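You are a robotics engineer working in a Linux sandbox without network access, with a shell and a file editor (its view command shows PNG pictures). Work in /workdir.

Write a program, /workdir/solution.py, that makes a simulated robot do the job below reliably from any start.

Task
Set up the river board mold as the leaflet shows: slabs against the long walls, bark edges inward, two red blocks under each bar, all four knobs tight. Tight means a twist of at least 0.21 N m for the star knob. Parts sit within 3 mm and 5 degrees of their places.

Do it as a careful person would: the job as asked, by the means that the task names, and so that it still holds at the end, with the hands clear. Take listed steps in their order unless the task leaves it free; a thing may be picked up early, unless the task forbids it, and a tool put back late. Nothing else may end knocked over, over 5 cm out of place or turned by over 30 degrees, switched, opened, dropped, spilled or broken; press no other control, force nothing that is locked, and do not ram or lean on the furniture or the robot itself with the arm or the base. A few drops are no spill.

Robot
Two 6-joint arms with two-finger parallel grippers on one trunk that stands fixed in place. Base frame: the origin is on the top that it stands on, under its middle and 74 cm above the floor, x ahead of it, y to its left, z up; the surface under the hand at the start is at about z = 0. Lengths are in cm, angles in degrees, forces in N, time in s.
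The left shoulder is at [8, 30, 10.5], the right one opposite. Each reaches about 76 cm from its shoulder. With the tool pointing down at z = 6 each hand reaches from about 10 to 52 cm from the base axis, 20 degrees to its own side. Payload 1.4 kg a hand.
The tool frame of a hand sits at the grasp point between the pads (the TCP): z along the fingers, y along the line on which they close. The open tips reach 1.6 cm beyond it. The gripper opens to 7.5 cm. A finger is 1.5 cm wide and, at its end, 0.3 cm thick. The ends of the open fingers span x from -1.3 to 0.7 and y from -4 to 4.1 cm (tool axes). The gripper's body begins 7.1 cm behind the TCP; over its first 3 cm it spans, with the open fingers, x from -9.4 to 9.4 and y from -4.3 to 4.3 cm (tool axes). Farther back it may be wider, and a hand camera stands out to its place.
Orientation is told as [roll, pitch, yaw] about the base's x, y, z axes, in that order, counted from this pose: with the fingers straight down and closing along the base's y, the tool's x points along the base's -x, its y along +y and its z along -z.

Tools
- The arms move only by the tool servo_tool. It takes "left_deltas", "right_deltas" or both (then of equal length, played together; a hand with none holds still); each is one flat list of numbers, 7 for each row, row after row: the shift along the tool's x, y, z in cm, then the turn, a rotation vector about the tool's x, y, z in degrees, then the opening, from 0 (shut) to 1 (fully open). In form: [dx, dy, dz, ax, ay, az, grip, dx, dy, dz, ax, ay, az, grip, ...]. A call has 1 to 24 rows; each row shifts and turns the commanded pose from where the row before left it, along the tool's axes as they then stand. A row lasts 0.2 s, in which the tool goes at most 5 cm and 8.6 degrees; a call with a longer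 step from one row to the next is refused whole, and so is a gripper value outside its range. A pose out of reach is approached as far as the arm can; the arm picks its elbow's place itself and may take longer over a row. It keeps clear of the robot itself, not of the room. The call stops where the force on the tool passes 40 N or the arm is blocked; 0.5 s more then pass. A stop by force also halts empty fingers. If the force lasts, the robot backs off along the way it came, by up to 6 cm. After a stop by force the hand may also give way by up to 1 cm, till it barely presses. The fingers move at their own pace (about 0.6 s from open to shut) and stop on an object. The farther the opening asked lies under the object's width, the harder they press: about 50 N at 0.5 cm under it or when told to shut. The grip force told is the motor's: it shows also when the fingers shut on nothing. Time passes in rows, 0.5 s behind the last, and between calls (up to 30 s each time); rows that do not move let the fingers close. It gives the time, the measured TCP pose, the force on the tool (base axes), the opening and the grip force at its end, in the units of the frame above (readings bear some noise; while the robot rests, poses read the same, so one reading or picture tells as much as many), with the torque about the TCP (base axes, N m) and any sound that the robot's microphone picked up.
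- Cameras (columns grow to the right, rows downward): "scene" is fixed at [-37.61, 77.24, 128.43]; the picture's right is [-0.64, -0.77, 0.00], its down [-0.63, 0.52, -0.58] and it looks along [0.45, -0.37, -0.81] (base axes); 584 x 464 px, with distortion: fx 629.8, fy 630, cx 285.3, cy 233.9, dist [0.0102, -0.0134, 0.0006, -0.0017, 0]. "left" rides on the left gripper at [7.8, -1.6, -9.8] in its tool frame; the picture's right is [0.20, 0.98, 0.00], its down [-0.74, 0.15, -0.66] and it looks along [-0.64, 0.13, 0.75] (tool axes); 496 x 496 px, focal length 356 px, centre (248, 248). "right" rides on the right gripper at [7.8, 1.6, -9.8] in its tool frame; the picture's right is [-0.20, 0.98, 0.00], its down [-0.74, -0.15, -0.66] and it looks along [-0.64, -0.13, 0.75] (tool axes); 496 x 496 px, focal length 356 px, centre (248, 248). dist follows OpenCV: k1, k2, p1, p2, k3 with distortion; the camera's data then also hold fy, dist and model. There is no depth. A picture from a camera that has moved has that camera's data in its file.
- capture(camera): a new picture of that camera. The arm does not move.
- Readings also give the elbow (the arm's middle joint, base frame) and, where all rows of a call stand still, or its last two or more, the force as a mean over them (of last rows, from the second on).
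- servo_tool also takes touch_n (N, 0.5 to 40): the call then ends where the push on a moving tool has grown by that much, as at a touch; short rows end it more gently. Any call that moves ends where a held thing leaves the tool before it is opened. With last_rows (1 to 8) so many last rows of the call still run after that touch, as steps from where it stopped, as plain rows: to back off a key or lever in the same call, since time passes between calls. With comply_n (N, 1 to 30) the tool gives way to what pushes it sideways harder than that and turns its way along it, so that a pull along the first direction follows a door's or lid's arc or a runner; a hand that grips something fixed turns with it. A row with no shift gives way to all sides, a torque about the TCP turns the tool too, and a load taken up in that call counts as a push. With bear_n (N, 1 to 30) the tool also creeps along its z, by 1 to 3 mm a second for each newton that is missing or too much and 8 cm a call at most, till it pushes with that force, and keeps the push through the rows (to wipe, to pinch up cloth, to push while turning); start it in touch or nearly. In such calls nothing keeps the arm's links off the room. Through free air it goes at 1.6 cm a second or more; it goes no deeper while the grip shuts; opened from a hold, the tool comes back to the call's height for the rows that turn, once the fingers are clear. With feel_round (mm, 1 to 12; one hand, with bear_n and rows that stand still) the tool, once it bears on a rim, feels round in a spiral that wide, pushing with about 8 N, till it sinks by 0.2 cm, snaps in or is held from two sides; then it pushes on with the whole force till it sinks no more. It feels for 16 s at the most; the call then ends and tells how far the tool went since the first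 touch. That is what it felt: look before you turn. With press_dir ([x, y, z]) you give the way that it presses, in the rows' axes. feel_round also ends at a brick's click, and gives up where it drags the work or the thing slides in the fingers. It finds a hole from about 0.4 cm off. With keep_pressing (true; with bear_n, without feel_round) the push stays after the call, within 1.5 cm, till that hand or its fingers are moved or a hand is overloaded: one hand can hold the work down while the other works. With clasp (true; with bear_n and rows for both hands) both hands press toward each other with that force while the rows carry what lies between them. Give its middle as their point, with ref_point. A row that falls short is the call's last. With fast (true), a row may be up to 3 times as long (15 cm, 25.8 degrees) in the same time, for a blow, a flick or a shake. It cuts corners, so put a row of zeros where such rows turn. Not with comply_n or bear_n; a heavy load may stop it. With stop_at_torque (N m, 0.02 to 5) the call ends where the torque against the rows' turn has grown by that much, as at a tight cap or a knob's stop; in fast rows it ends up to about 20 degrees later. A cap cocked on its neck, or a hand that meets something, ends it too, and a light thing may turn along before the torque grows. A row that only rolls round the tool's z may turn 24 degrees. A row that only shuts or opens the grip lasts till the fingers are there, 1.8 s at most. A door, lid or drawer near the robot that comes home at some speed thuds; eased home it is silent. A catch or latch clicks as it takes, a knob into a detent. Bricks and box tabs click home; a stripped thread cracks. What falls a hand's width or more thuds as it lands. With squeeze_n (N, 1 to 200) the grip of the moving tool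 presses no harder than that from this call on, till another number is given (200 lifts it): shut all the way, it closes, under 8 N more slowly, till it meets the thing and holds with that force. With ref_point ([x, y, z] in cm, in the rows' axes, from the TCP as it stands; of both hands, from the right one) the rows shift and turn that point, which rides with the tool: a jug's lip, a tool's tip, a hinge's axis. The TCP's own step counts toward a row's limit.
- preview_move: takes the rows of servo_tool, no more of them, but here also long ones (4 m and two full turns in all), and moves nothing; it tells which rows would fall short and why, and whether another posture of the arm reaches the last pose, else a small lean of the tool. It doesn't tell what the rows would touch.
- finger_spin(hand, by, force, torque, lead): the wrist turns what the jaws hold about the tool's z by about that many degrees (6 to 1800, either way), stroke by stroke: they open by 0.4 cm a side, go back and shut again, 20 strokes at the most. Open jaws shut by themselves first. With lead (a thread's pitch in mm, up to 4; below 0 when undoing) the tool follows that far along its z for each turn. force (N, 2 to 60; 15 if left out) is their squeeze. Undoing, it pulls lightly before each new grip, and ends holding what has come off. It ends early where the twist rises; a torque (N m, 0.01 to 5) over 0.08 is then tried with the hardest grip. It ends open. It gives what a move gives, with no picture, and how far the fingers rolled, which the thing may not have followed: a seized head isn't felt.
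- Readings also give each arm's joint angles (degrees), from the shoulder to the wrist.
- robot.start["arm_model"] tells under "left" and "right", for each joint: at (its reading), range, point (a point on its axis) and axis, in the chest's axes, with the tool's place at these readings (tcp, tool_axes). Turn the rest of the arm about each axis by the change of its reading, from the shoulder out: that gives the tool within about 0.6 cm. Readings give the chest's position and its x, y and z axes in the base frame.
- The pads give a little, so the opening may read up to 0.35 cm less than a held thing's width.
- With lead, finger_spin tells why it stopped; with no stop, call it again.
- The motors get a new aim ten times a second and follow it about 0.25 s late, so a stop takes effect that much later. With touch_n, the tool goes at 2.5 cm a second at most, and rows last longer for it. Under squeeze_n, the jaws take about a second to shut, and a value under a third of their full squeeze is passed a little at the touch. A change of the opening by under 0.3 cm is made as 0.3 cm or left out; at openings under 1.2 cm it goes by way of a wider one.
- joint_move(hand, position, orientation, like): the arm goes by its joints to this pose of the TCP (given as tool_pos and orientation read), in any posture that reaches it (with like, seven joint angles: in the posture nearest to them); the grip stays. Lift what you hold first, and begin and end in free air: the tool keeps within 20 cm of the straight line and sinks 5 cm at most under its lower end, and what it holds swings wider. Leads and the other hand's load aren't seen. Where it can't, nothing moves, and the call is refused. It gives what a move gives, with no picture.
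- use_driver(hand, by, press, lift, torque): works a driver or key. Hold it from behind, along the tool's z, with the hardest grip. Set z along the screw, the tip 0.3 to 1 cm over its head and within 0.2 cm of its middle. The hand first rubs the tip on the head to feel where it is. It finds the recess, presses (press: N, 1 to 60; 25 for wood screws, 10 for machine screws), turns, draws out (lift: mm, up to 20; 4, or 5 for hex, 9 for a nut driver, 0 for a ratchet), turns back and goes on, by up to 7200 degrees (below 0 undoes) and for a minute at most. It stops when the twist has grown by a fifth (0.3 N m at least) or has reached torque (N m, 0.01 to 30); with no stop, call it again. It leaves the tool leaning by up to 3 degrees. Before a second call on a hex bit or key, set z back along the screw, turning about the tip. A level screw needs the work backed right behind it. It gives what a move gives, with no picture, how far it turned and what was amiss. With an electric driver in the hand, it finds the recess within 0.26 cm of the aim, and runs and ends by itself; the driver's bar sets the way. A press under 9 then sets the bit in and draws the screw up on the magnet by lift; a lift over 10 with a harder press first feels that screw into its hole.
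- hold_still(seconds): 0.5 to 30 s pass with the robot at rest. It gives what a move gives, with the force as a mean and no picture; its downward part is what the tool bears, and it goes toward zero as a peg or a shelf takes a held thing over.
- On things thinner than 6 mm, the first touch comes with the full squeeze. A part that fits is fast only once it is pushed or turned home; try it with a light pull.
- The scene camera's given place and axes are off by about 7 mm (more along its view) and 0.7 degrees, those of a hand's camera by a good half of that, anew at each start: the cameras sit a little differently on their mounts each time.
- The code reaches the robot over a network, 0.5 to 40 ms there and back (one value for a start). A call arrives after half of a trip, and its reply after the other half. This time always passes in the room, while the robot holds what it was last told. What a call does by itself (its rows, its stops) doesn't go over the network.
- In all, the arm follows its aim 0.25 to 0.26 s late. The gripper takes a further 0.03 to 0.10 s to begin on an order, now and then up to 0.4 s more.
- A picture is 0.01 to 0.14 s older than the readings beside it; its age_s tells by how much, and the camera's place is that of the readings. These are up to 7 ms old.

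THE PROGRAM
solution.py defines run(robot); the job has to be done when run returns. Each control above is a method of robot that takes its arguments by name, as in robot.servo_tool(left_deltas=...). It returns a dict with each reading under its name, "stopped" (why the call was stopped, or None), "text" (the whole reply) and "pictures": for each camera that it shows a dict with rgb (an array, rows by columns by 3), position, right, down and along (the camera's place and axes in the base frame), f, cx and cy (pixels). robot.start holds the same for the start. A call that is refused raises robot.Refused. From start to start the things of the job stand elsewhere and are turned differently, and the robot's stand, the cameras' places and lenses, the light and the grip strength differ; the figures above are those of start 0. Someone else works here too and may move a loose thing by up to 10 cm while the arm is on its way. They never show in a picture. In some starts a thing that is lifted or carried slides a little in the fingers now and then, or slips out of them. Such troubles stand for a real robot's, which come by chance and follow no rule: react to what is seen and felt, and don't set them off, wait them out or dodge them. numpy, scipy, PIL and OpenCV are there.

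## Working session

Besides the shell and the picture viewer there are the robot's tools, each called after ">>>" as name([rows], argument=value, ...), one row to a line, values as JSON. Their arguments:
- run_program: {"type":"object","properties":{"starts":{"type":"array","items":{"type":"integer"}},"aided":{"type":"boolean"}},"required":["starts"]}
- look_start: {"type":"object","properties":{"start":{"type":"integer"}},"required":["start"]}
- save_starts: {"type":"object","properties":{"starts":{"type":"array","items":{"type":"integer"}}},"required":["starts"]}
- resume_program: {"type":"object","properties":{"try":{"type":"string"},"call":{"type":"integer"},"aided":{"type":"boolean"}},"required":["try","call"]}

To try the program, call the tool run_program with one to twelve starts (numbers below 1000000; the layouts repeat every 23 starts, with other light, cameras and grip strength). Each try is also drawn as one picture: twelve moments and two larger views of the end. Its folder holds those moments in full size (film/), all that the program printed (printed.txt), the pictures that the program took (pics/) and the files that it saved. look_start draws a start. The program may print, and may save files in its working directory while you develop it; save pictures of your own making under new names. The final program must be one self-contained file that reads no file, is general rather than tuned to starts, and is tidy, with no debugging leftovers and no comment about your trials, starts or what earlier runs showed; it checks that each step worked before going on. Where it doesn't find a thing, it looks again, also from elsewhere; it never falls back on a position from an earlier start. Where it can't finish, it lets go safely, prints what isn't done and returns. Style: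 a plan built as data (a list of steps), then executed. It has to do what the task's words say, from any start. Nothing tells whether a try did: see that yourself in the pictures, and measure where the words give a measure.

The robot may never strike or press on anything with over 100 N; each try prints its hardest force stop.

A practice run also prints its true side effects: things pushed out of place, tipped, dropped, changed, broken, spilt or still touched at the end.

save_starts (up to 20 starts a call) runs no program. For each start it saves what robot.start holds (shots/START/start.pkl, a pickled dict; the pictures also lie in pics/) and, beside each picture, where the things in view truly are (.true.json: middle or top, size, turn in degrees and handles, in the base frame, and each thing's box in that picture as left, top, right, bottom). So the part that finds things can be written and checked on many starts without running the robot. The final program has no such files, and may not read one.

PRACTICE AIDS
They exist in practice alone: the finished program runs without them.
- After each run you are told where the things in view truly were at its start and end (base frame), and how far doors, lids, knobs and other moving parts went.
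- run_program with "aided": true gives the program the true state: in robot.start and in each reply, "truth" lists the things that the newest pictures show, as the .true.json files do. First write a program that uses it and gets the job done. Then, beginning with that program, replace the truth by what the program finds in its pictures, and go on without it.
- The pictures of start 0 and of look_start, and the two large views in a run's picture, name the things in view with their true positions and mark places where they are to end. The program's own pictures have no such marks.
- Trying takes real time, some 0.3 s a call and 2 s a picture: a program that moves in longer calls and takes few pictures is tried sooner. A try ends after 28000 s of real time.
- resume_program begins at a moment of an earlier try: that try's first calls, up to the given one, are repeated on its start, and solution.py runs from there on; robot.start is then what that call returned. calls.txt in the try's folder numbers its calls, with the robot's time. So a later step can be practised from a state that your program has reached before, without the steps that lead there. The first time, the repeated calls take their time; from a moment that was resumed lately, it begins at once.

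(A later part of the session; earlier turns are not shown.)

```bash
cd /workdir && ls && wc -l src/* && cat build.sh && cat src/p1_*.py src/p2_*.py
```

```text
__pycache__
build.sh
collect.py
dev.py
e1.py
e2.py
e3.py
ed.py
kin.py
lg.sh
m1.py
m2.py
pics
rp.py
runs
sheet.py
shots
solution.py
src
src_bak1
src_bak2
start0
t1.py
t10.py
t11.py
t12.py
t13.py
t14.py
t15.py
t16.py
t17.py
t18.py
t19.py
t2.py
t20.py
t21.py
t22.py
t23.py
t24.py
t25.py
t26.py
t27.py
t28.py
t29.py
t3.py
t30.py
t31.py
t32.py
t33.py
t34.py
t35.py
t36.py
t4.py
t5.py
t6.py
t7.py
t8.py
t9.py
tab.py
tri.py
view
wrap.py
x1.py
x2.py
x3.py
x4.py
x5.py
x6.py
x7.py
x_survey.py
  130 src/p1_geometry.py
  162 src/p2_shapes.py
  331 src/p3_world.py
  116 src/p4_find.py
  132 src/p5_arm.py
  161 src/p6_plan.py
  470 src/p7_work.py
   62 src/p8_run.py
 1564 total
#!/bin/sh
# usage: build.sh [extra.py] [RUN CALL]  -> dev build ;  build.sh final
cd /workdir
if [ "$1" = final ]; then cat src/p*.py | grep -v '#DEV$' > solution.py
else
  cat src/p*.py $1 > solution.py
  if [ -n "$2" ]; then echo "RESUME=($3,'$(base64 -w0 runs/$2/state_$3.pkl)')" >> solution.py; fi
  cat wrap.py >> solution.py
fi
python3 -m py_compile solution.py && wc -l solution.py
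"""Sets up the river board mold: long walls, end walls, slabs, blocks, bars and knobs.

Lengths are in cm, angles in radians unless a name says otherwise, poses are 4 x 4 matrices.
"""
import functools
import itertools
from collections import namedtuple

import cv2
import numpy as np
from scipy.spatial.transform import Rotation

rad = np.radians


# ---------------------------------------------------------------- poses

def turn(vector):
    """The rotation matrix of a rotation vector."""
    return cv2.Rodrigues(np.asarray(vector, float))[0]


def turn_vector(matrix):
    return Rotation.from_matrix(matrix).as_rotvec()


def pose(x=0.0, y=0.0, z=0.0, roll=0.0, pitch=0.0, yaw=0.0):
    cr, sr, cp, sp, cy, sy = np.cos(roll), np.sin(roll), np.cos(pitch), np.sin(pitch), np.cos(yaw), np.sin(yaw)
    return np.array([[cy * cp, cy * sp * sr - sy * cr, cy * sp * cr + sy * sr, x],
                     [sy * cp, sy * sp * sr + cy * cr, sy * sp * cr - cy * sr, y],
                     [-sp, cp * sr, cp * cr, z],
                     [0, 0, 0, 1.0]])


def numbers(T):
    """The arguments of pose() that give T."""
    return np.array([*T[:3, 3], np.arctan2(T[2, 1], T[2, 2]), -np.arcsin(np.clip(T[2, 0], -1, 1)), heading(T)])


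def heading(T):
    return np.arctan2(T[1, 0], T[0, 0])


def frame(matrix, origin):
    T = np.eye(4)
    T[:3, :3], T[:3, 3] = matrix, origin
    return T


def inverse(T):
    return frame(T[:3, :3].T, -T[:3, :3].T @ T[:3, 3])


def carry(T, points):
    return np.asarray(points) @ T[:3, :3].T + T[:3, 3]


def raised(T, height):
    return pose(z=height) @ T


def hinge(point, axis, angle):
    matrix = turn(axis * angle)
    return frame(matrix, point - matrix @ point)


def blend(A, B, share):
    matrix = A[:3, :3] @ turn(share * turn_vector(A[:3, :3].T @ B[:3, :3]))
    return frame(matrix, A[:3, 3] + share * (B[:3, 3] - A[:3, 3]))


def apart(A, B):
    """The distance and the angle between two poses."""
    return np.linalg.norm(A[:3, 3] - B[:3, 3]), np.linalg.norm(turn_vector(A[:3, :3].T @ B[:3, :3]))


def wrap(angle, period=2 * np.pi):
    return (angle + period / 2) % period - period / 2


def cross(a, b):
    return a[..., [1, 2, 0]] * b[..., [2, 0, 1]] - a[..., [2, 0, 1]] * b[..., [1, 2, 0]]


DOWN = np.diag([-1.0, 1.0, -1.0, 1.0])


class Chain:
    """The kinematics of one arm, from the robot's own model."""

    JOINTS = [0, 1, 3, 4, 5, 6]

    def __init__(self, start, hand):
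        model, chest = start["arm_model"][hand], np.array(start["chest position"])
        self.home = rad(np.array(model["at"])[self.JOINTS])
        self.limits = rad(np.array(model["range"])[self.JOINTS])
        self.points = np.array(model["point"])[self.JOINTS] + chest
        axes = np.array(model["axis"])[self.JOINTS]
        self.axes = axes / np.linalg.norm(axes, axis=1, keepdims=True)
        self.tool = frame(Rotation.from_matrix(np.array(model["tool_axes"]).T).as_matrix(), model["tcp"] + chest)
        self.foot = self.points[0, :2]

    def forward(self, q):
        """The tool's pose, and a point and the axis of each joint."""
        T, points, axes = np.eye(4), np.empty((6, 3)), np.empty((6, 3))
        for i in range(6):
            points[i], axes[i] = carry(T, self.points[i]), T[:3, :3] @ self.axes[i]
            T = T @ hinge(self.points[i], self.axes[i], q[i] - self.home[i])
        return T @ self.tool, points, axes

    def bearing(self, point):
        return np.arctan2(point[1] - self.foot[1], point[0] - self.foot[0])

    def solve(self, T, near=None):
        """The joint angles for a tool pose, and the room that they leave (below 0: out of reach)."""
        bearing = self.bearing(T[:2, 3])
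        spin = wrap(heading(T @ DOWN) - bearing)
        q = np.r_[bearing * self.axes[0, 2], self.home[1:5], spin * self.axes[5, 2]] if near is None else near.copy()
        for _ in range(25):
            now, points, axes = self.forward(q)
            miss = np.r_[T[:3, 3] - now[:3, 3], 20 * cv2.Rodrigues(T[:3, :3] @ now[:3, :3].T)[0].ravel()]
            if np.linalg.norm(miss) < 0.005:
                q[5] = wrap(q[5])
                return q, np.minimum(q - self.limits[:, 0], self.limits[:, 1] - q).min()
            J = np.hstack([cross(axes, now[:3, 3] - points), 20 * axes]).T
            step = np.linalg.solve(J.T @ J + 0.3 * np.eye(6), J.T @ miss)
            q += step * min(1, 0.5 / np.abs(step).max())
        return q, -1.0


# ---------------------------------------------------------------- the kit

PLATE_TOP, SLAB_TOP, WALL_TOP, SHOULDER, BAR_TOP, STUD_TOP = 2.2, 4.0, 5.2, 5.75, 6.2, 7.6
STUD_X, STUD_Y = 6.0, 7.0
WALL_FACE = 5.7
SLOT_X = 11.5
SLAB_BACK = 2.1
BLOCK_Y = 3.9

Prism = namedtuple("Prism", "outline bottom top")


def shares(count):
    """The middles of about that many equal pieces of the unit interval."""
    count = max(1, round(count))
    return (np.arange(count) + 0.5) / count


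def box(length, width):
    return np.array([[-1, -1], [1, -1], [1, 1], [-1, 1]]) * [length / 2, width / 2]


def ring(radius, x=0.0, y=0.0, count=20):
    angles = np.arange(count) * 2 * np.pi / count
    return np.c_[x + radius * np.cos(angles), y + radius * np.sin(angles)]


class Shape:
    """Upright prisms with holes in the first one's top, and points along their edges."""

    def __init__(self, prisms, holes=(), period=np.pi):
        self.prisms, self.period = prisms, period
        self.outline, self.height = prisms[0].outline, prisms[0].top
        self.low, self.high = self.outline.min(axis=0), self.outline.max(axis=0)
        self.round = period < np.pi
        self.blocks = np.array([[[*p.outline.min(axis=0), p.bottom], [*p.outline.max(axis=0), p.top]] for p in prisms])
        rows = []
        for index, prism in enumerate(prisms):
            rows += self._rim(prism.outline, prism.top, index, False)
            rows += self._rim(prism.outline, prism.bottom, index, True)
            rows += self._corners(prism, index)
        for hole in holes:
            rows += self._rim(hole[::-1], self.height, 0, False)
        self.points, self.tangents, self.fronts, self.backs, self.owner = map(np.array, zip(*rows))

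    @staticmethod
    def _sides(outline):
        sides = np.roll(outline, -1, axis=0) - outline
        lengths = np.linalg.norm(sides, axis=1)
        along = np.c_[sides / lengths[:, None], np.zeros(len(sides))]
        return sides, lengths, along, np.c_[along[:, 1], -along[:, 0], along[:, 2]]

    def _rim(self, outline, z, index, lower):
        """An edge point shows when its front normal faces the camera and its back normal does not."""
        rows = []
        for start, side, length, along, normal in zip(outline, *self._sides(outline)):
            for share in shares(length / 0.45):
                rows.append(([*(start + share * side), z], along, normal if lower else [0, 0, 1], [0, 0, -1], index))
        return rows

    def _corners(self, prism, index):
        _, _, along, normals = self._sides(prism.outline)
        heights = prism.bottom + shares((prism.top - prism.bottom) / 0.4) * (prism.top - prism.bottom)
        return [([*corner, z], [0, 0, 1], normals[a], normals[b], index)
                for i, corner in enumerate(prism.outline) if cross(along[i - 1], along[i])[2] > 0
                for a, b in ((i - 1, i), (i, i - 1)) for z in heights]


def wall_outline():
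    notch = [(-12.17, -1.3), (-12.17, -0.6), (-10.83, -0.6), (-10.83, -1.3)]
    return np.array([(-13.5, -1.3), *notch, *[(-x, y) for x, y in notch[::-1]], (13.5, -1.3), (13.5, 1.3), (-13.5, 1.3)])


def slab_outline(*waves):
    """The sawn edge lies on y = SLAB_BACK, the bark edge on the side of -y."""
    xs = np.linspace(-10.7, 10.7, 45)
    widths = 3.72 + sum(size * np.sin(rate * xs + phase) for size, rate, phase in waves)
    return np.r_[np.c_[xs, SLAB_BACK - widths], [[10.7, SLAB_BACK], [-10.7, SLAB_BACK]]]


def star_outline():
    angles = np.arange(36) * np.pi / 18
    radii = 1.54 + 0.14 * np.cos(6 * angles) + 0.025 * np.cos(12 * angles)
    return np.c_[radii * np.cos(angles), radii * np.sin(angles)]


SHAPES = {
    "base": Shape([Prism(box(30, 20), 0, PLATE_TOP)]
                  + [Prism(ring(0.4, x, y, 12), PLATE_TOP, STUD_TOP - 0.08)
                     for x in (-STUD_X, STUD_X) for y in (-STUD_Y, STUD_Y)]),
    "long wall": Shape([Prism(wall_outline(), 0, 3.0)], [ring(0.48, x, 0, 14) for x in (-STUD_X, STUD_X)], 2 * np.pi),
    "end wall": Shape([Prism(box(12.6, 1.2), 0, 3.0)]),
    "walnut slab": Shape([Prism(slab_outline((0.38, 0.48, -2.78), (0.15, 1.17, -2.38)), 0, 1.8)], period=2 * np.pi),
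    "maple slab": Shape([Prism(slab_outline((0.41, 0.45, -0.27), (0.15, 1.17, 2.66)), 0, 1.8)], period=2 * np.pi),
    "block": Shape([Prism(ring(1.18, count=48), 0.04, 1.16)], period=0),
    "bar": Shape([Prism(box(17, 2.2), 0, 1.0)], [ring(0.48, x, 0, 14) for x in (-STUD_Y, STUD_Y)]),
    "knob": Shape([Prism(star_outline(), 0.65, 1.9)], [ring(0.41, count=12)], np.pi / 3),
}

# How a part is held: its width there, the fingertips' height over its bottom, and the point between them.
# Its ledges are the heights over its seat at which it may catch: on a stud's tip or shoulder, or on the walls.
Handling = namedtuple("Handling", "width tip middle ledges")
HANDLING = {
    "long wall": Handling(2.6, 0.8, (0, 0), (STUD_TOP - PLATE_TOP, SHOULDER - PLATE_TOP)),
    "end wall": Handling(1.2, 0.8, (0, 0), (WALL_TOP - PLATE_TOP,)),
    "walnut slab": Handling(3.33, 0.4, (1.3, 0.43), (WALL_TOP - PLATE_TOP,)),
    "maple slab": Handling(3.67, 0.4, (0.35, 0.27), (WALL_TOP - PLATE_TOP,)),
    "block": Handling(2.4, 0.3, (0, 0), (0.0,)),
    "bar": Handling(2.2, 0.27, (0, 0), (STUD_TOP - WALL_TOP, SHOULDER - WALL_TOP)),
    "knob": Handling(3.0, 0.5, (0, 0), (STUD_TOP - BAR_TOP,)),
}

# Cross sections of a finger in the tool frame: z, back x, front x, and inner and outer y beyond the opening.
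FINGER = np.array([[1.55, -0.6, 0.6, 0.0, 0.25], [-1.3, -2.9, 0.8, 0.0, 0.65],
                   [-4.3, -6.2, 1.1, 0.1, 1.7], [-6.5, -9.4, 1.2, 0.2, 2.3]])
FINGER_TIP = FINGER[0, 0]
FULLY_OPEN = 7.5

# The outlines that the open left fingers show to their camera, in the tool frame. The right hand mirrors them.
FINGER_OUTLINES = ([(0.95, -5.49, -4.43), (0.5, -4.56, -1.28), (0.5, -4.45, -0.93), (0.55, -4.02, 1.38),
                    (0.55, -3.95, 1.56), (0.55, -3.72, 1.48), (-0.44, -3.72, 1.55), (-0.82, -3.71, 1.25),
                    (-4.05, -3.90, -2.0)],
                   [(1.18, 5.36, -5.27), (1.1, 5.07, -4.2), (0.98, 4.2, -1.75), (0.95, 4.11, -1.33),
                    (0.66, 3.98, 1.27), (0.66, 3.86, 1.44), (0.6, 3.67, 1.4), (-0.64, 3.8, 1.6),
                    (-2.09, 3.82, 0.02), (-5.24, 4.1, -3.26)])


class FingerShape:
    """The points of the finger outlines, in the form that a Shape gives them."""

    def __init__(self, hand):
        lines = [carry(DOWN, line) * [1, 1 if hand == "left" else -1, 1] for line in FINGER_OUTLINES]
        rows = [(a + share * (b - a), (b - a) / np.linalg.norm(b - a)) for line in lines
                for a, b in zip(line, line[1:]) for share in shares(np.linalg.norm(b - a) / 0.25)]
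        self.points, self.tangents = map(np.array, zip(*rows))
        self.fronts, self.backs = np.tile([[0, 0, 1.0]], (len(rows), 1)), np.tile([[0, 0, -1.0]], (len(rows), 1))
        self.owner = np.zeros(len(rows))


def gripper_hulls(opening):
    """The corners of the convex pieces of the fingers and of their rail, in the tool frame."""
    hulls = [np.array(list(itertools.product((-9.4, 1.2), (-5.0, 5.0), (-9.0, -6.9))))]
    for side in (-1, 1):
        rings = [[(x, side * (opening / 2 + y), z) for x in (back, front) for y in (inner, outer)]
                 for z, back, front, inner, outer in FINGER]
        hulls += [np.array(a + b) for a, b in zip(rings, rings[1:])]
    return hulls


@functools.lru_cache(maxsize=64)
def gripper_balls(hand, opening):
    """Balls that cover the fingers, their rail, the camera and the wrist: middles in the tool frame, and radii."""
    balls = [(x, y, -7.6, 0.9) for x in np.linspace(-8.8, 0.6, 8) for y in np.linspace(-4.5, 4.5, 7)]
    balls += [(-4.4, 0, z, 3.6) for z in (-11, -14, -17)]
    balls += [(x, -1.6 if hand == "left" else 1.6, z, radius) for x, z, radius in ((8.3, -10.3, 2.3), (4.5, -11.5, 1.6))]
    for z in np.linspace(FINGER_TIP, FINGER[-1, 0], 12):
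        back, front, inner, outer = (np.interp(-z, -FINGER[:, 0], column) for column in FINGER.T[1:])
        balls += [(x, side * (opening / 2 + y), z, 0) for x in np.linspace(back, front, int((front - back) / 0.8) + 2)
                  for y in (inner, outer) for side in (-1, 1)]
    return np.array(balls)[:, :3], np.array(balls)[:, 3]
```

```bash
cd /workdir && cat src/p3_*.py src/p4_*.py
```

```text
# ---------------------------------------------------------------- pictures and the estimate of the world

class Reading:
    """What the motors of one arm tell."""

    def __init__(self, reply, hand, chain):
        self.hand = hand
        self.tool = pose(*reply[hand + "_tool_pos"], *rad(reply[hand + "_orientation"])) @ DOWN
        self.q = rad(np.array(reply[hand + "_joint angles"])[Chain.JOINTS])
        self.opening = reply[hand + "_grip_width"]
        self.squeeze = reply[hand + "_grasp_force"]
        self.force = np.array(reply[hand + "_ft_force"])
        _, self.points, self.axes = chain.forward(self.q)


def colour_masks(rgb):
    """Where a picture has the colour of the table and of each kind of part. The fingers serve as a grey card."""
    logs = np.log(cv2.GaussianBlur(rgb.astype(np.float32), (0, 0), 0.9) + 4)
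    tints = logs - logs[..., 1:2]
    red, _, blue = np.moveaxis(tints - np.median(tints[400:460, 20:-20], axis=(0, 1)), 2, 0)
    table = (blue - red > 0.25) & (blue - red < 1.0) & (blue > 0.1) & (blue < 0.5)
    light = np.exp(logs[..., 1] - np.median(logs[table, 1] if table.sum() > 3000 else logs[..., 1]))
    grey = ~table & (np.abs(red) < 0.2) & (np.abs(blue) < 0.25)
    dark = ~table & (light < 0.85) & (np.abs(red) < 0.3) & (np.abs(blue) < 0.35)
    wood = (red > 0.02) & (red < 0.55) & (blue > -0.65) & (red - blue > 0.2)
    masks = {"table": table, "base": grey & (light > 0.7), "long wall": grey & (light > 1.0),
             "bar": grey & (light > 0.7), "end wall": (blue < -0.7) & (red < 0.5),
             "walnut slab": wood & (light < 1.15) | dark, "maple slab": wood & (light > 0.95),
             "block": (red > 0.45) & (blue > -0.55), "knob": dark & grey, "white": grey & (light > 1.2)}
    return {name: mask.astype(np.uint8) for name, mask in masks.items()}


class View:
    """One picture of a hand's camera, with the reading of its arm."""

    def __init__(self, picture, reading):
        self.reading, self.rgb = reading, picture["rgb"]
        self.f, self.centre = picture["f"], np.array([picture["cx"], picture["cy"]]) - 0.5
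        axes = np.array([picture["right"], picture["down"], picture["along"]]).T
        self.told = frame(Rotation.from_matrix(axes).as_matrix(), picture["position"])
        self.tone = cv2.GaussianBlur(np.sqrt(self.rgb.astype(np.float32) + 10), (0, 0), 0.6)
        self.clear = np.ones(self.rgb.shape[:2], np.uint8)
        self.colours = colour_masks(self.rgb)

    def project(self, camera, points):
        local = carry(inverse(camera), points)
        return local[..., :2] / np.maximum(local[..., 2:], 0.5) * self.f + self.centre

    def paint(self, image, camera, points, value):
        pixels = np.clip(self.project(camera, points), -3000, 3000)
        cv2.fillConvexPoly(image, cv2.convexHull(np.round(pixels).astype(np.int32)), value)

    def sample(self, image, pixels, outside=0):
        pixels = pixels.astype(np.float32)
        return cv2.remap(image, pixels[..., 0], pixels[..., 1], cv2.INTER_LINEAR, borderValue=outside)

    def edges(self, sight, reach):
        """Along each point's normal, the strength and the exact offset of the picture's edges, pixel by pixel."""
        offsets = np.arange(-reach - 2, reach + 3)
        line = sight.pixels[:, None] + sight.normals[:, None] * offsets[None, :, None]
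        beside = sight.normals[:, None, ::-1] * [-1, 1]
        tone = sum(self.sample(self.tone, line + k * beside) for k in (-1.2, 0, 1.2)) / 3
        slope = np.linalg.norm(tone[:, 2:] - tone[:, :-2], axis=2)
        before, here, after = slope[:, :-2], slope[:, 1:-1], slope[:, 2:]
        peak = (here >= before) & (here > after) & (self.sample(self.clear, line[:, 2:-2]) > 0)
        hollow = sight.outer[:, None] * self.sample(self.colours["table"], line[:, 2:-2] + 3 * sight.normals[:, None])
        shift = 0.5 * (before - after) / np.minimum(before - 2 * here + after, -1e-6)
        return peak * (1 - 0.8 * hollow) * here ** 2 / (here ** 2 + 0.55 ** 2), offsets[2:-2] + np.clip(shift, -0.5, 0.5)


class Part:
    """A thing of the kit. Its pose counts from its parent: None (the table), the base, or a hand's name."""

    def __init__(self, kind, shape, slot, parent=None):
        self.kind, self.shape, self.slot, self.parent = kind, shape, slot, parent
        self.known, self.seat, self.turned, self.done = False, None, 0.0, False


# Edge points in a picture. The normals of outer ones point into a loose part, where the table cannot show.
Sight = namedtuple("Sight", "pixels normals outer jacobian")

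# Spreads of an arm's errors: joint offsets, give under gravity, the foot's mount and the camera's mount.
ARM_SPREAD = np.r_[rad([0.7, 1.0, 1.2, 2.0, 2.0, 5.0]), rad([1.0, 1.0, 1.5]),
                   [0.5, 0.5, 0.3], rad([1.0, 1.0]), [0.3] * 3, rad([0.35] * 3)]
GLANCE_SPREAD = np.r_[[0.13] * 3, rad([0.35] * 3)]


class World:
    """A Kalman filter over the errors of the arms and cameras and the poses of all parts."""

    def __init__(self, kinds):
        spreads = []

        def slot(spread):
            spreads.extend(spread)
            return np.arange(len(spreads) - len(spread), len(spreads))

        self.slots = {"left": slot(ARM_SPREAD), "right": slot(ARM_SPREAD)}
        self.glance = slot(GLANCE_SPREAD)
        self.parts = [Part(kind, SHAPES[kind], slot(np.zeros(6))) for kind in kinds]
        self.base = self.parts[0]
        self.x, self.P = np.zeros(len(spreads)), np.diag(np.square(spreads))
        self.random = np.random.default_rng(1)

    def reset(self, slot, values, spread):
        self.x[slot] = values
        self.P[slot, :] = self.P[:, slot] = 0
        self.loosen(slot, spread)

    def loosen(self, slot, spread):
        self.P[slot, slot] += np.square(spread)

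    def put(self, part, parent, T, spread):
        part.parent, part.known = parent, True
        self.reset(part.slot, numbers(T), spread)

    def arm_error(self, hand, points, axes, x):
        """The motion that takes the tool from where it is read to where it is."""
        values = x[self.slots[hand]]
        angles = values[:6].copy()
        angles[1:4] += values[6:9] * cross(axes[1:4], points[5] - points[1:4])[:, 2] / 30
        T = pose(*(points[0] + values[9:12]), *values[12:14]) @ pose(*-points[0])
        for point, axis, angle in zip(points, axes, angles):
            T = T @ hinge(point, axis, angle)
        return T

    def tool(self, reading, x=None):
        x = self.x if x is None else x
        return self.arm_error(reading.hand, reading.points, reading.axes, x) @ reading.tool @ pose(*x[self.glance])

    def camera(self, view, x=None):
        x = self.x if x is None else x
        mount = inverse(view.reading.tool) @ view.told @ pose(*x[self.slots[view.reading.hand][-6:]])
        return self.tool(view.reading, x) @ mount

    def place(self, part, reading=None, x=None):
        """The pose of a part in the base frame; a held part needs the reading of its arm."""
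        x = self.x if x is None else x
        T = pose(*x[part.slot])
        if isinstance(part.parent, str):
            return self.tool(reading, x) @ DOWN @ T
        return T if part.parent is None else self.place(part.parent, None, x) @ T

    def in_view(self, view):
        owners = (None, view.reading.hand, self.base if self.base.known else None)
        return [part for part in self.parts if part.known and part.parent in owners]

    def open(self, view):
        """Begins the work on a picture: each has a small error of its own, and the gripper hides some of it."""
        self.reset(self.glance, 0, GLANCE_SPREAD)
        view.clear[:] = 1
        camera = inverse(self.tool(view.reading)) @ self.camera(view)
        for hull in gripper_hulls(view.reading.opening):
            view.paint(view.clear, camera, hull, 0)
        view.clear = cv2.erode(view.clear, np.ones((9, 9), np.uint8), borderValue=0)

    def twists(self, function, slot):
        """How a pose moves with each number of the state: velocity of the origin, then of the turn."""
        back, G = inverse(function(self.x)), np.zeros((6, len(self.x)))
        for i in slot:
            x = self.x.copy()
            x[i] += 1e-5
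            D = (function(x) @ back - np.eye(4)) * 1e5
            G[:, i] = *D[:3, 3], D[2, 1], D[0, 2], D[1, 0]
        return G

    def constrain(self, function, slot, spread):
        """Takes in that a function of these numbers of the state is zero."""
        value, H = function(self.x), np.zeros(len(self.x))
        for i in slot:
            H[i] = (function(self.x + 1e-5 * (np.arange(len(H)) == i)) - value) * 1e5
        gain = self.P @ H / (H @ self.P @ H + spread ** 2)
        self.x, self.P = self.x - gain * value, self.P - np.outer(gain, H @ self.P)

    def hidden(self, view, eye, points, part, owner):
        """Which of a part's points lie behind another prism."""
        hidden = np.zeros(len(points), bool)
        for other in self.in_view(view):
            T = inverse(self.place(other, view.reading))
            start = carry(T, points)
            ray = carry(T, eye) - start + 1e-9
            for index, (low, high) in enumerate(other.shape.blocks):
                a, b = (low + 0.04 - start) / ray, (high - 0.04 - start) / ray
                enter, leave = np.minimum(a, b).max(axis=1), np.maximum(a, b).min(axis=1)
                hidden |= (enter < leave) & (leave > 0.01) & (enter < 1) & ((other is not part) | (owner != index))
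        return hidden

    def sight(self, view, parts):
        """The edge points that should show, and how each moves along its normal with the state."""
        camera = self.camera(view)
        eye = camera[:3, 3]
        own = np.r_[self.slots[view.reading.hand], self.glance]
        camera_twists = self.twists(lambda x: self.camera(view, x), own)
        found = []
        for part in parts:
            shape, T = part.shape, self.place(part, view.reading)
            rays = carry(inverse(T), eye) - shape.points
            rays /= np.linalg.norm(rays, axis=1, keepdims=True)
            margin = np.where(shape.backs[:, 2] < 0, 0.06, 0)
            show = (np.sum(rays * shape.fronts, axis=1) > margin) & (np.sum(rays * shape.backs, axis=1) < 0)
            points = carry(T, shape.points)
            show &= carry(inverse(camera), points)[:, 2] > 3
            show &= view.sample(view.clear, view.project(camera, points)[None])[0] > 0
            show[show] = ~self.hidden(view, eye, points[show], part, shape.owner[show])
            points = points[show]
            local, pixels = carry(inverse(camera), points), view.project(camera, points)
            along = view.project(camera, points + 0.01 * shape.tangents[show] @ T[:3, :3].T) - pixels
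            normals = along[:, ::-1] * [1, -1] / (np.linalg.norm(along, axis=1, keepdims=True) + 1e-12)
            slope = np.c_[normals, -np.sum(normals * local[:, :2], axis=1) / local[:, 2]] * view.f / local[:, 2:]
            slope = slope @ camera[:3, :3].T
            moved = np.r_[part.slot, own if isinstance(part.parent, str) else self.base.slot]
            twists = self.twists(lambda x: self.place(part, view.reading, x), moved) - camera_twists
            outer = (part.parent is None) & (shape.tangents[show, 2] == 0) & (shape.owner[show] == 0)
            found.append((pixels, normals, outer, np.c_[slope, cross(points, slope)] @ twists))
        return Sight(*map(np.concatenate, zip(*found)))

    def search(self, view, sight, root):
        """The change of the state, in units of its spread, that lays most edge points on edges of the picture."""
        J = sight.jacobian @ root
        values, modes = np.linalg.eigh(J.T @ J / len(J))
        keep = max(1, np.sum(values > 0.1))
        modes, typical = modes[:, ::-1][:, :keep], np.sqrt(values[::-1][:keep])
        moves = J @ modes
        reach = int(np.clip(3 * np.linalg.norm(moves, axis=1).max(), 6, 70))
        strength, _ = view.edges(sight, reach)
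        leverage = np.linalg.norm(moves / typical, axis=1) ** 1.5
        some = np.searchsorted(np.cumsum(leverage), (np.arange(200) + 0.5) / 200 * leverage.sum())
        moves, strength, rows = moves[some], strength[some].astype(np.float32), np.arange(len(some))
        guesses, scale = np.zeros((1, keep)), 1.1
        for blur in [b for b in (14, 10, 7, 5, 3.5, 2.5, 1.8, 1.3, 1.0) if b < max(0.6 * typical[0], 1.9)]:
            span = np.arange(-int(3 * blur), int(3 * blur) + 1)
            padded = np.pad(strength, ((0, 0), (span[-1], span[-1])))
            score = np.max([np.exp(-0.5 * (s / blur) ** 2) * padded[:, i:i + strength.shape[1]]
                            for i, s in enumerate(span)], axis=0)
            score[:, [0, -1]] = 0
            for _ in range(2):
                children = np.repeat(guesses, 1800 // len(guesses), axis=0)
                guesses = np.r_[guesses, children + scale * self.random.standard_normal(children.shape)]
                columns = np.clip(np.rint(guesses @ moves.T).astype(int) + reach, 0, 2 * reach)
                merit = score[rows, columns].mean(axis=1) - 0.004 * np.sum(guesses ** 2, axis=1)
                guesses = guesses[np.argsort(-merit)[:60]]
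                scale = np.minimum(0.5, 0.5 * blur / typical)
        return modes @ guesses[0]

    def match(self, view, parts, least=0.45, few=14):
        """Fits the parts' edges to the picture and returns the share that agrees (None if too few should show).

        The state takes the result over only when that share is at least the one asked for.
        """
        before = self.x.copy()
        sight = self.sight(view, parts)
        if len(sight.pixels) < few:
            return None
        values, vectors = np.linalg.eigh(self.P)
        root = vectors[:, values > 1e-11] * np.sqrt(values[values > 1e-11])
        change = self.search(view, sight, root)
        for widths in ((3.0, 2.0, 1.5), (1.5, 1.0, 0.8, 0.8)):
            self.x = before + root @ change
            sight = self.sight(view, parts)
            if len(sight.pixels) < few:
                self.x = before
                return None
            J, start = sight.jacobian @ root, change
            strength, offsets = view.edges(sight, 9)
            rows = np.arange(len(J))
            for width in widths:
                misses = offsets - (J @ (change - start))[:, None]
                weights = strength * np.exp(-0.5 * (misses / width) ** 2)
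                best = weights.argmax(axis=1)
                weight = weights[rows, best] / (1.0 + len(J) / 60)
                information = np.eye(len(change)) + J.T @ (J * weight[:, None])
                change = np.linalg.solve(information, J.T @ (weight * (offsets[rows, best] + J @ start)))
        leverage = np.sum(J @ np.linalg.inv(np.eye(len(change)) + J.T @ J / 60) * J, axis=1) ** 0.75 + 1e-9
        share = np.average(np.max((strength > 0.25) * (np.abs(misses) < 1.3), axis=1), weights=leverage)
        if share < least:
            self.x = before
        else:
            self.x, self.P = before + root @ change, root @ np.linalg.solve(information, root.T)
        return share

    def follow(self, view, parts, spreads, least):
        """Matches parts of which the first may have moved, by the least of these spreads that explains the picture.

        Tells whether they show (None if too little of them should).
        """
        x, P = self.x.copy(), self.P.copy()
        best, shown = (least, x, P), None
        for spread in spreads:
            self.x, self.P = x.copy(), P.copy()
            self.loosen(parts[0].slot, spread)
            share = self.match(view, parts, least)
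            print('   follow',parts[0].kind,share and round(share,2),spread[0])  #DEV
            if share is not None:
                if share >= best[0] + 0.07 * bool(shown):
                    best = (share, self.x, self.P)
                shown = best[1] is not x
                if share > 0.88:
                    break
        _, self.x, self.P = best
        return shown

    def match_fingers(self, view):
        """Finds how the camera sits on its mount from the open fingers in its picture."""
        hand = view.reading.hand
        self.open(view)
        view.clear[:] = 1
        return self.match(view, [Part("fingers", FingerShape(hand), np.arange(0), hand)], least=0.55)

    def propose(self, view, part, T, spread):
        """Puts a part where this picture seems to show it: that place shares the camera's error."""
        G = self.twists(lambda x: self.camera(view, x), np.r_[self.slots[view.reading.hand], self.glance])
        ray, shifts = T[:3, 3] - self.camera(view)[:3, 3], G[:3].T + cross(G[3:].T, T[:3, 3])
        J = np.vstack([(shifts - shifts[:, 2:] * ray / ray[2]).T, 0 * G[3:5], G[5]])
        self.put(part, None, T, spread)
        A = np.eye(len(self.x))
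        A[part.slot] += J
        self.P = A @ self.P @ A.T

    def choose(self, view, part, poses, spread, least):
        """Tries a part at each of these poses, and keeps the one that fits the picture best, if any fits."""
        best = before = (least, self.x.copy(), self.P.copy(), part.parent, part.known)
        for T in poses:
            self.x, self.P = before[1].copy(), before[2].copy()
            self.propose(view, part, T, spread)
            share = self.match(view, [part]) or 0
            if share > best[0]:
                best = (share, self.x, self.P, None, True)
        _, self.x, self.P, part.parent, part.known = best
        return best is not before


# ---------------------------------------------------------------- finding the parts and what else stands about

CELL = 0.35
FLAT = np.r_[0, 0, 0.03, rad(0.1), rad(0.1), 0]


def lying(shift, angle):
    """The spread of the pose of a part that lies flat."""
    return FLAT + [shift, shift, 0, 0, 0, angle]


def stencils(shape, yaw):
    """Weights for the inside of a part's footprint and for a rim round it, in which its ends count more."""
    half = (shape.high - shape.low) / 2
    steps = CELL * np.arange(-int((np.linalg.norm(half) + 2) / CELL), int((np.linalg.norm(half) + 2) / CELL) + 1)
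    local = np.abs(np.dstack(np.meshgrid(steps, steps)) @ pose(yaw=yaw)[:2, :2])
    beyond = np.linalg.norm(local, axis=2) - half[1] if shape.round else np.max(local - half, axis=2)
    margin = min(0.6, 0.1 + 0.2 * half[1])
    core = beyond < -margin
    rim = (beyond > margin) * (beyond < margin + 0.8) * (1 + 3 * (local[..., 0] > half[0]) * (not shape.round))
    return core / core.sum(), rim / rim.sum()


def unexplained(world, view, skip=None):
    """The part of a picture that neither the gripper nor a known part takes up."""
    free, camera = view.clear.copy(), world.camera(view)
    for part in world.in_view(view):
        for prism in part.shape.prisms if part is not skip else ():
            corners = [(*corner, z) for corner in prism.outline for z in (prism.bottom, prism.top)]
            view.paint(free, camera, carry(world.place(part, view.reading), corners), 0)
    return free


def vacant(world, view, part):
    """Whether a picture shows bare table where a part is taken to lie."""
    shape = part.shape
    core = shape.points[(shape.points[:, 2] == shape.height) & (shape.owner == 0)] * [0.7, 0.5, 1]
    pixels = view.project(world.camera(view), carry(world.place(part), core))[None]
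    seen = view.sample(view.clear, pixels) > 0
    return seen.mean() > 0.5 and view.sample(view.colours["table"], pixels)[seen].mean() > 0.6


def candidates(world, view, part, centre, radius, least):
    """Poses on the table near a point at which a part's colour fills its outline and the table shows round it."""
    shape, camera = part.shape, world.camera(view)
    steps = np.arange(-radius - shape.high[0] - 2, radius + shape.high[0] + 2, CELL)
    xs, ys = np.meshgrid(centre[0] + steps, centre[1] + steps)
    top, foot = (view.project(camera, np.dstack([xs, ys, 0 * xs + z])) for z in (shape.height, 0.1))
    seen = view.sample(unexplained(world, view, part), top).astype(np.float32)
    table = np.maximum(*(view.sample(view.colours["table"], pixels) for pixels in (top, foot))).astype(np.float32)
    filled = view.sample(view.colours[part.kind], top) * (1 - table)
    if np.sum(filled * seen) * CELL ** 2 < 0.4 * np.prod(shape.high - shape.low):
        return []
    evidence = seen * (filled - 0.5), seen * (table - 0.5)
    yaws = [0.0] if shape.round else np.linspace(0, np.pi, 45, endpoint=False)
    scores = [sum(cv2.filter2D(image, -1, kernel, borderType=cv2.BORDER_CONSTANT)
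                  for image, kernel in zip(evidence, stencils(shape, yaw))) for yaw in yaws]
    best, turned = np.max(scores, axis=0), np.argmax(scores, axis=0)
    best[np.hypot(xs - centre[0], ys - centre[1]) > radius] = 0
    best = cv2.GaussianBlur(best, (3, 3), 0.5)
    found = []
    while len(found) < 4 and best.max() > least:
        at = np.unravel_index(best.argmax(), best.shape)
        found.append(pose(xs[at], ys[at], yaw=yaws[turned[at]]))
        local = carry(inverse(found[-1]), np.dstack([xs, ys, 0 * xs]))
        best[np.all(np.abs(local[..., :2]) < 2 * shape.high, axis=2)] = 0
    return found


def discover(world, view, part, least, centre=None, radius=38.0):
    """Looks for a part all over a picture, or near a point. Tells whether it was found."""
    centre = world.camera(view)[:2, 3] if centre is None else centre
    turns = {2 * np.pi: (0, np.pi), np.pi / 3: (0, np.pi / 6)}.get(part.shape.period, (0,))
    spread = lying(0.6, rad(10 if part.kind == "knob" else 2.5))
    return any(world.choose(view, part, [T @ pose(yaw=yaw) for yaw in turns], spread, least=0.7)
               for T in candidates(world, view, part, centre, radius, least - 0.25 * (part is world.base)))


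class Room:
    """A map of the table: where it is bare, and where things stand that are not of the kit."""

    ORIGIN, SIZE, STEP = np.array([-20.0, -65.0]), (360, 220), 0.5
    LOW, TALL = 2.5, 10.6

    def __init__(self):
        rows, columns = np.indices(self.SIZE)
        self.grid = self.ORIGIN + self.STEP * np.dstack([columns, rows])
        self.bare, self.covered, self.white, self.seen = np.zeros((4, *self.SIZE))
        self.gaps = {}

    def add(self, world, view):
        camera, free = world.camera(view), unexplained(world, view)
        low, high = (view.project(camera, np.dstack([self.grid, np.full(self.SIZE, z)])) for z in (0.0, self.TALL - 0.4))
        near = np.linalg.norm(self.grid - camera[:2, 3], axis=2) < 1.3 * camera[2, 3]
        table, shown = view.sample(view.colours["table"], low), view.sample(cv2.erode(free, None, iterations=3), low)
        self.bare += near * shown * table
        self.covered += near * shown * (1 - table)
        self.seen += near * view.sample(free, high)
        self.white += near * view.sample(free * view.colours["white"], high)

    def finish(self):
        """Flat things only hide the table. Tall ones, the paint jars and the leaflet, are white at a jar's height."""
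        def tidy(mask, width):
            disc = cv2.getStructuringElement(cv2.MORPH_ELLIPSE, (width, width))
            return cv2.morphologyEx(mask.astype(np.uint8), cv2.MORPH_OPEN, disc)

        low = tidy((self.covered > 0) & (self.bare == 0), 5)
        tall = tidy((self.covered >= self.bare) & (self.white > 0.7 * self.seen), 7) * cv2.dilate(low, None, iterations=9)
        self.gaps = {height: self.STEP * (cv2.distanceTransform(1 - mask, cv2.DIST_L2, 5) - 1)
                     for height, mask in ((self.LOW, low), (self.TALL, tall))}

    def cells(self, points):
        columns, rows = np.rint((points[:, :2] - self.ORIGIN) / self.STEP).astype(int).T
        return np.clip(rows, 0, self.SIZE[0] - 1), np.clip(columns, 0, self.SIZE[1] - 1)
```

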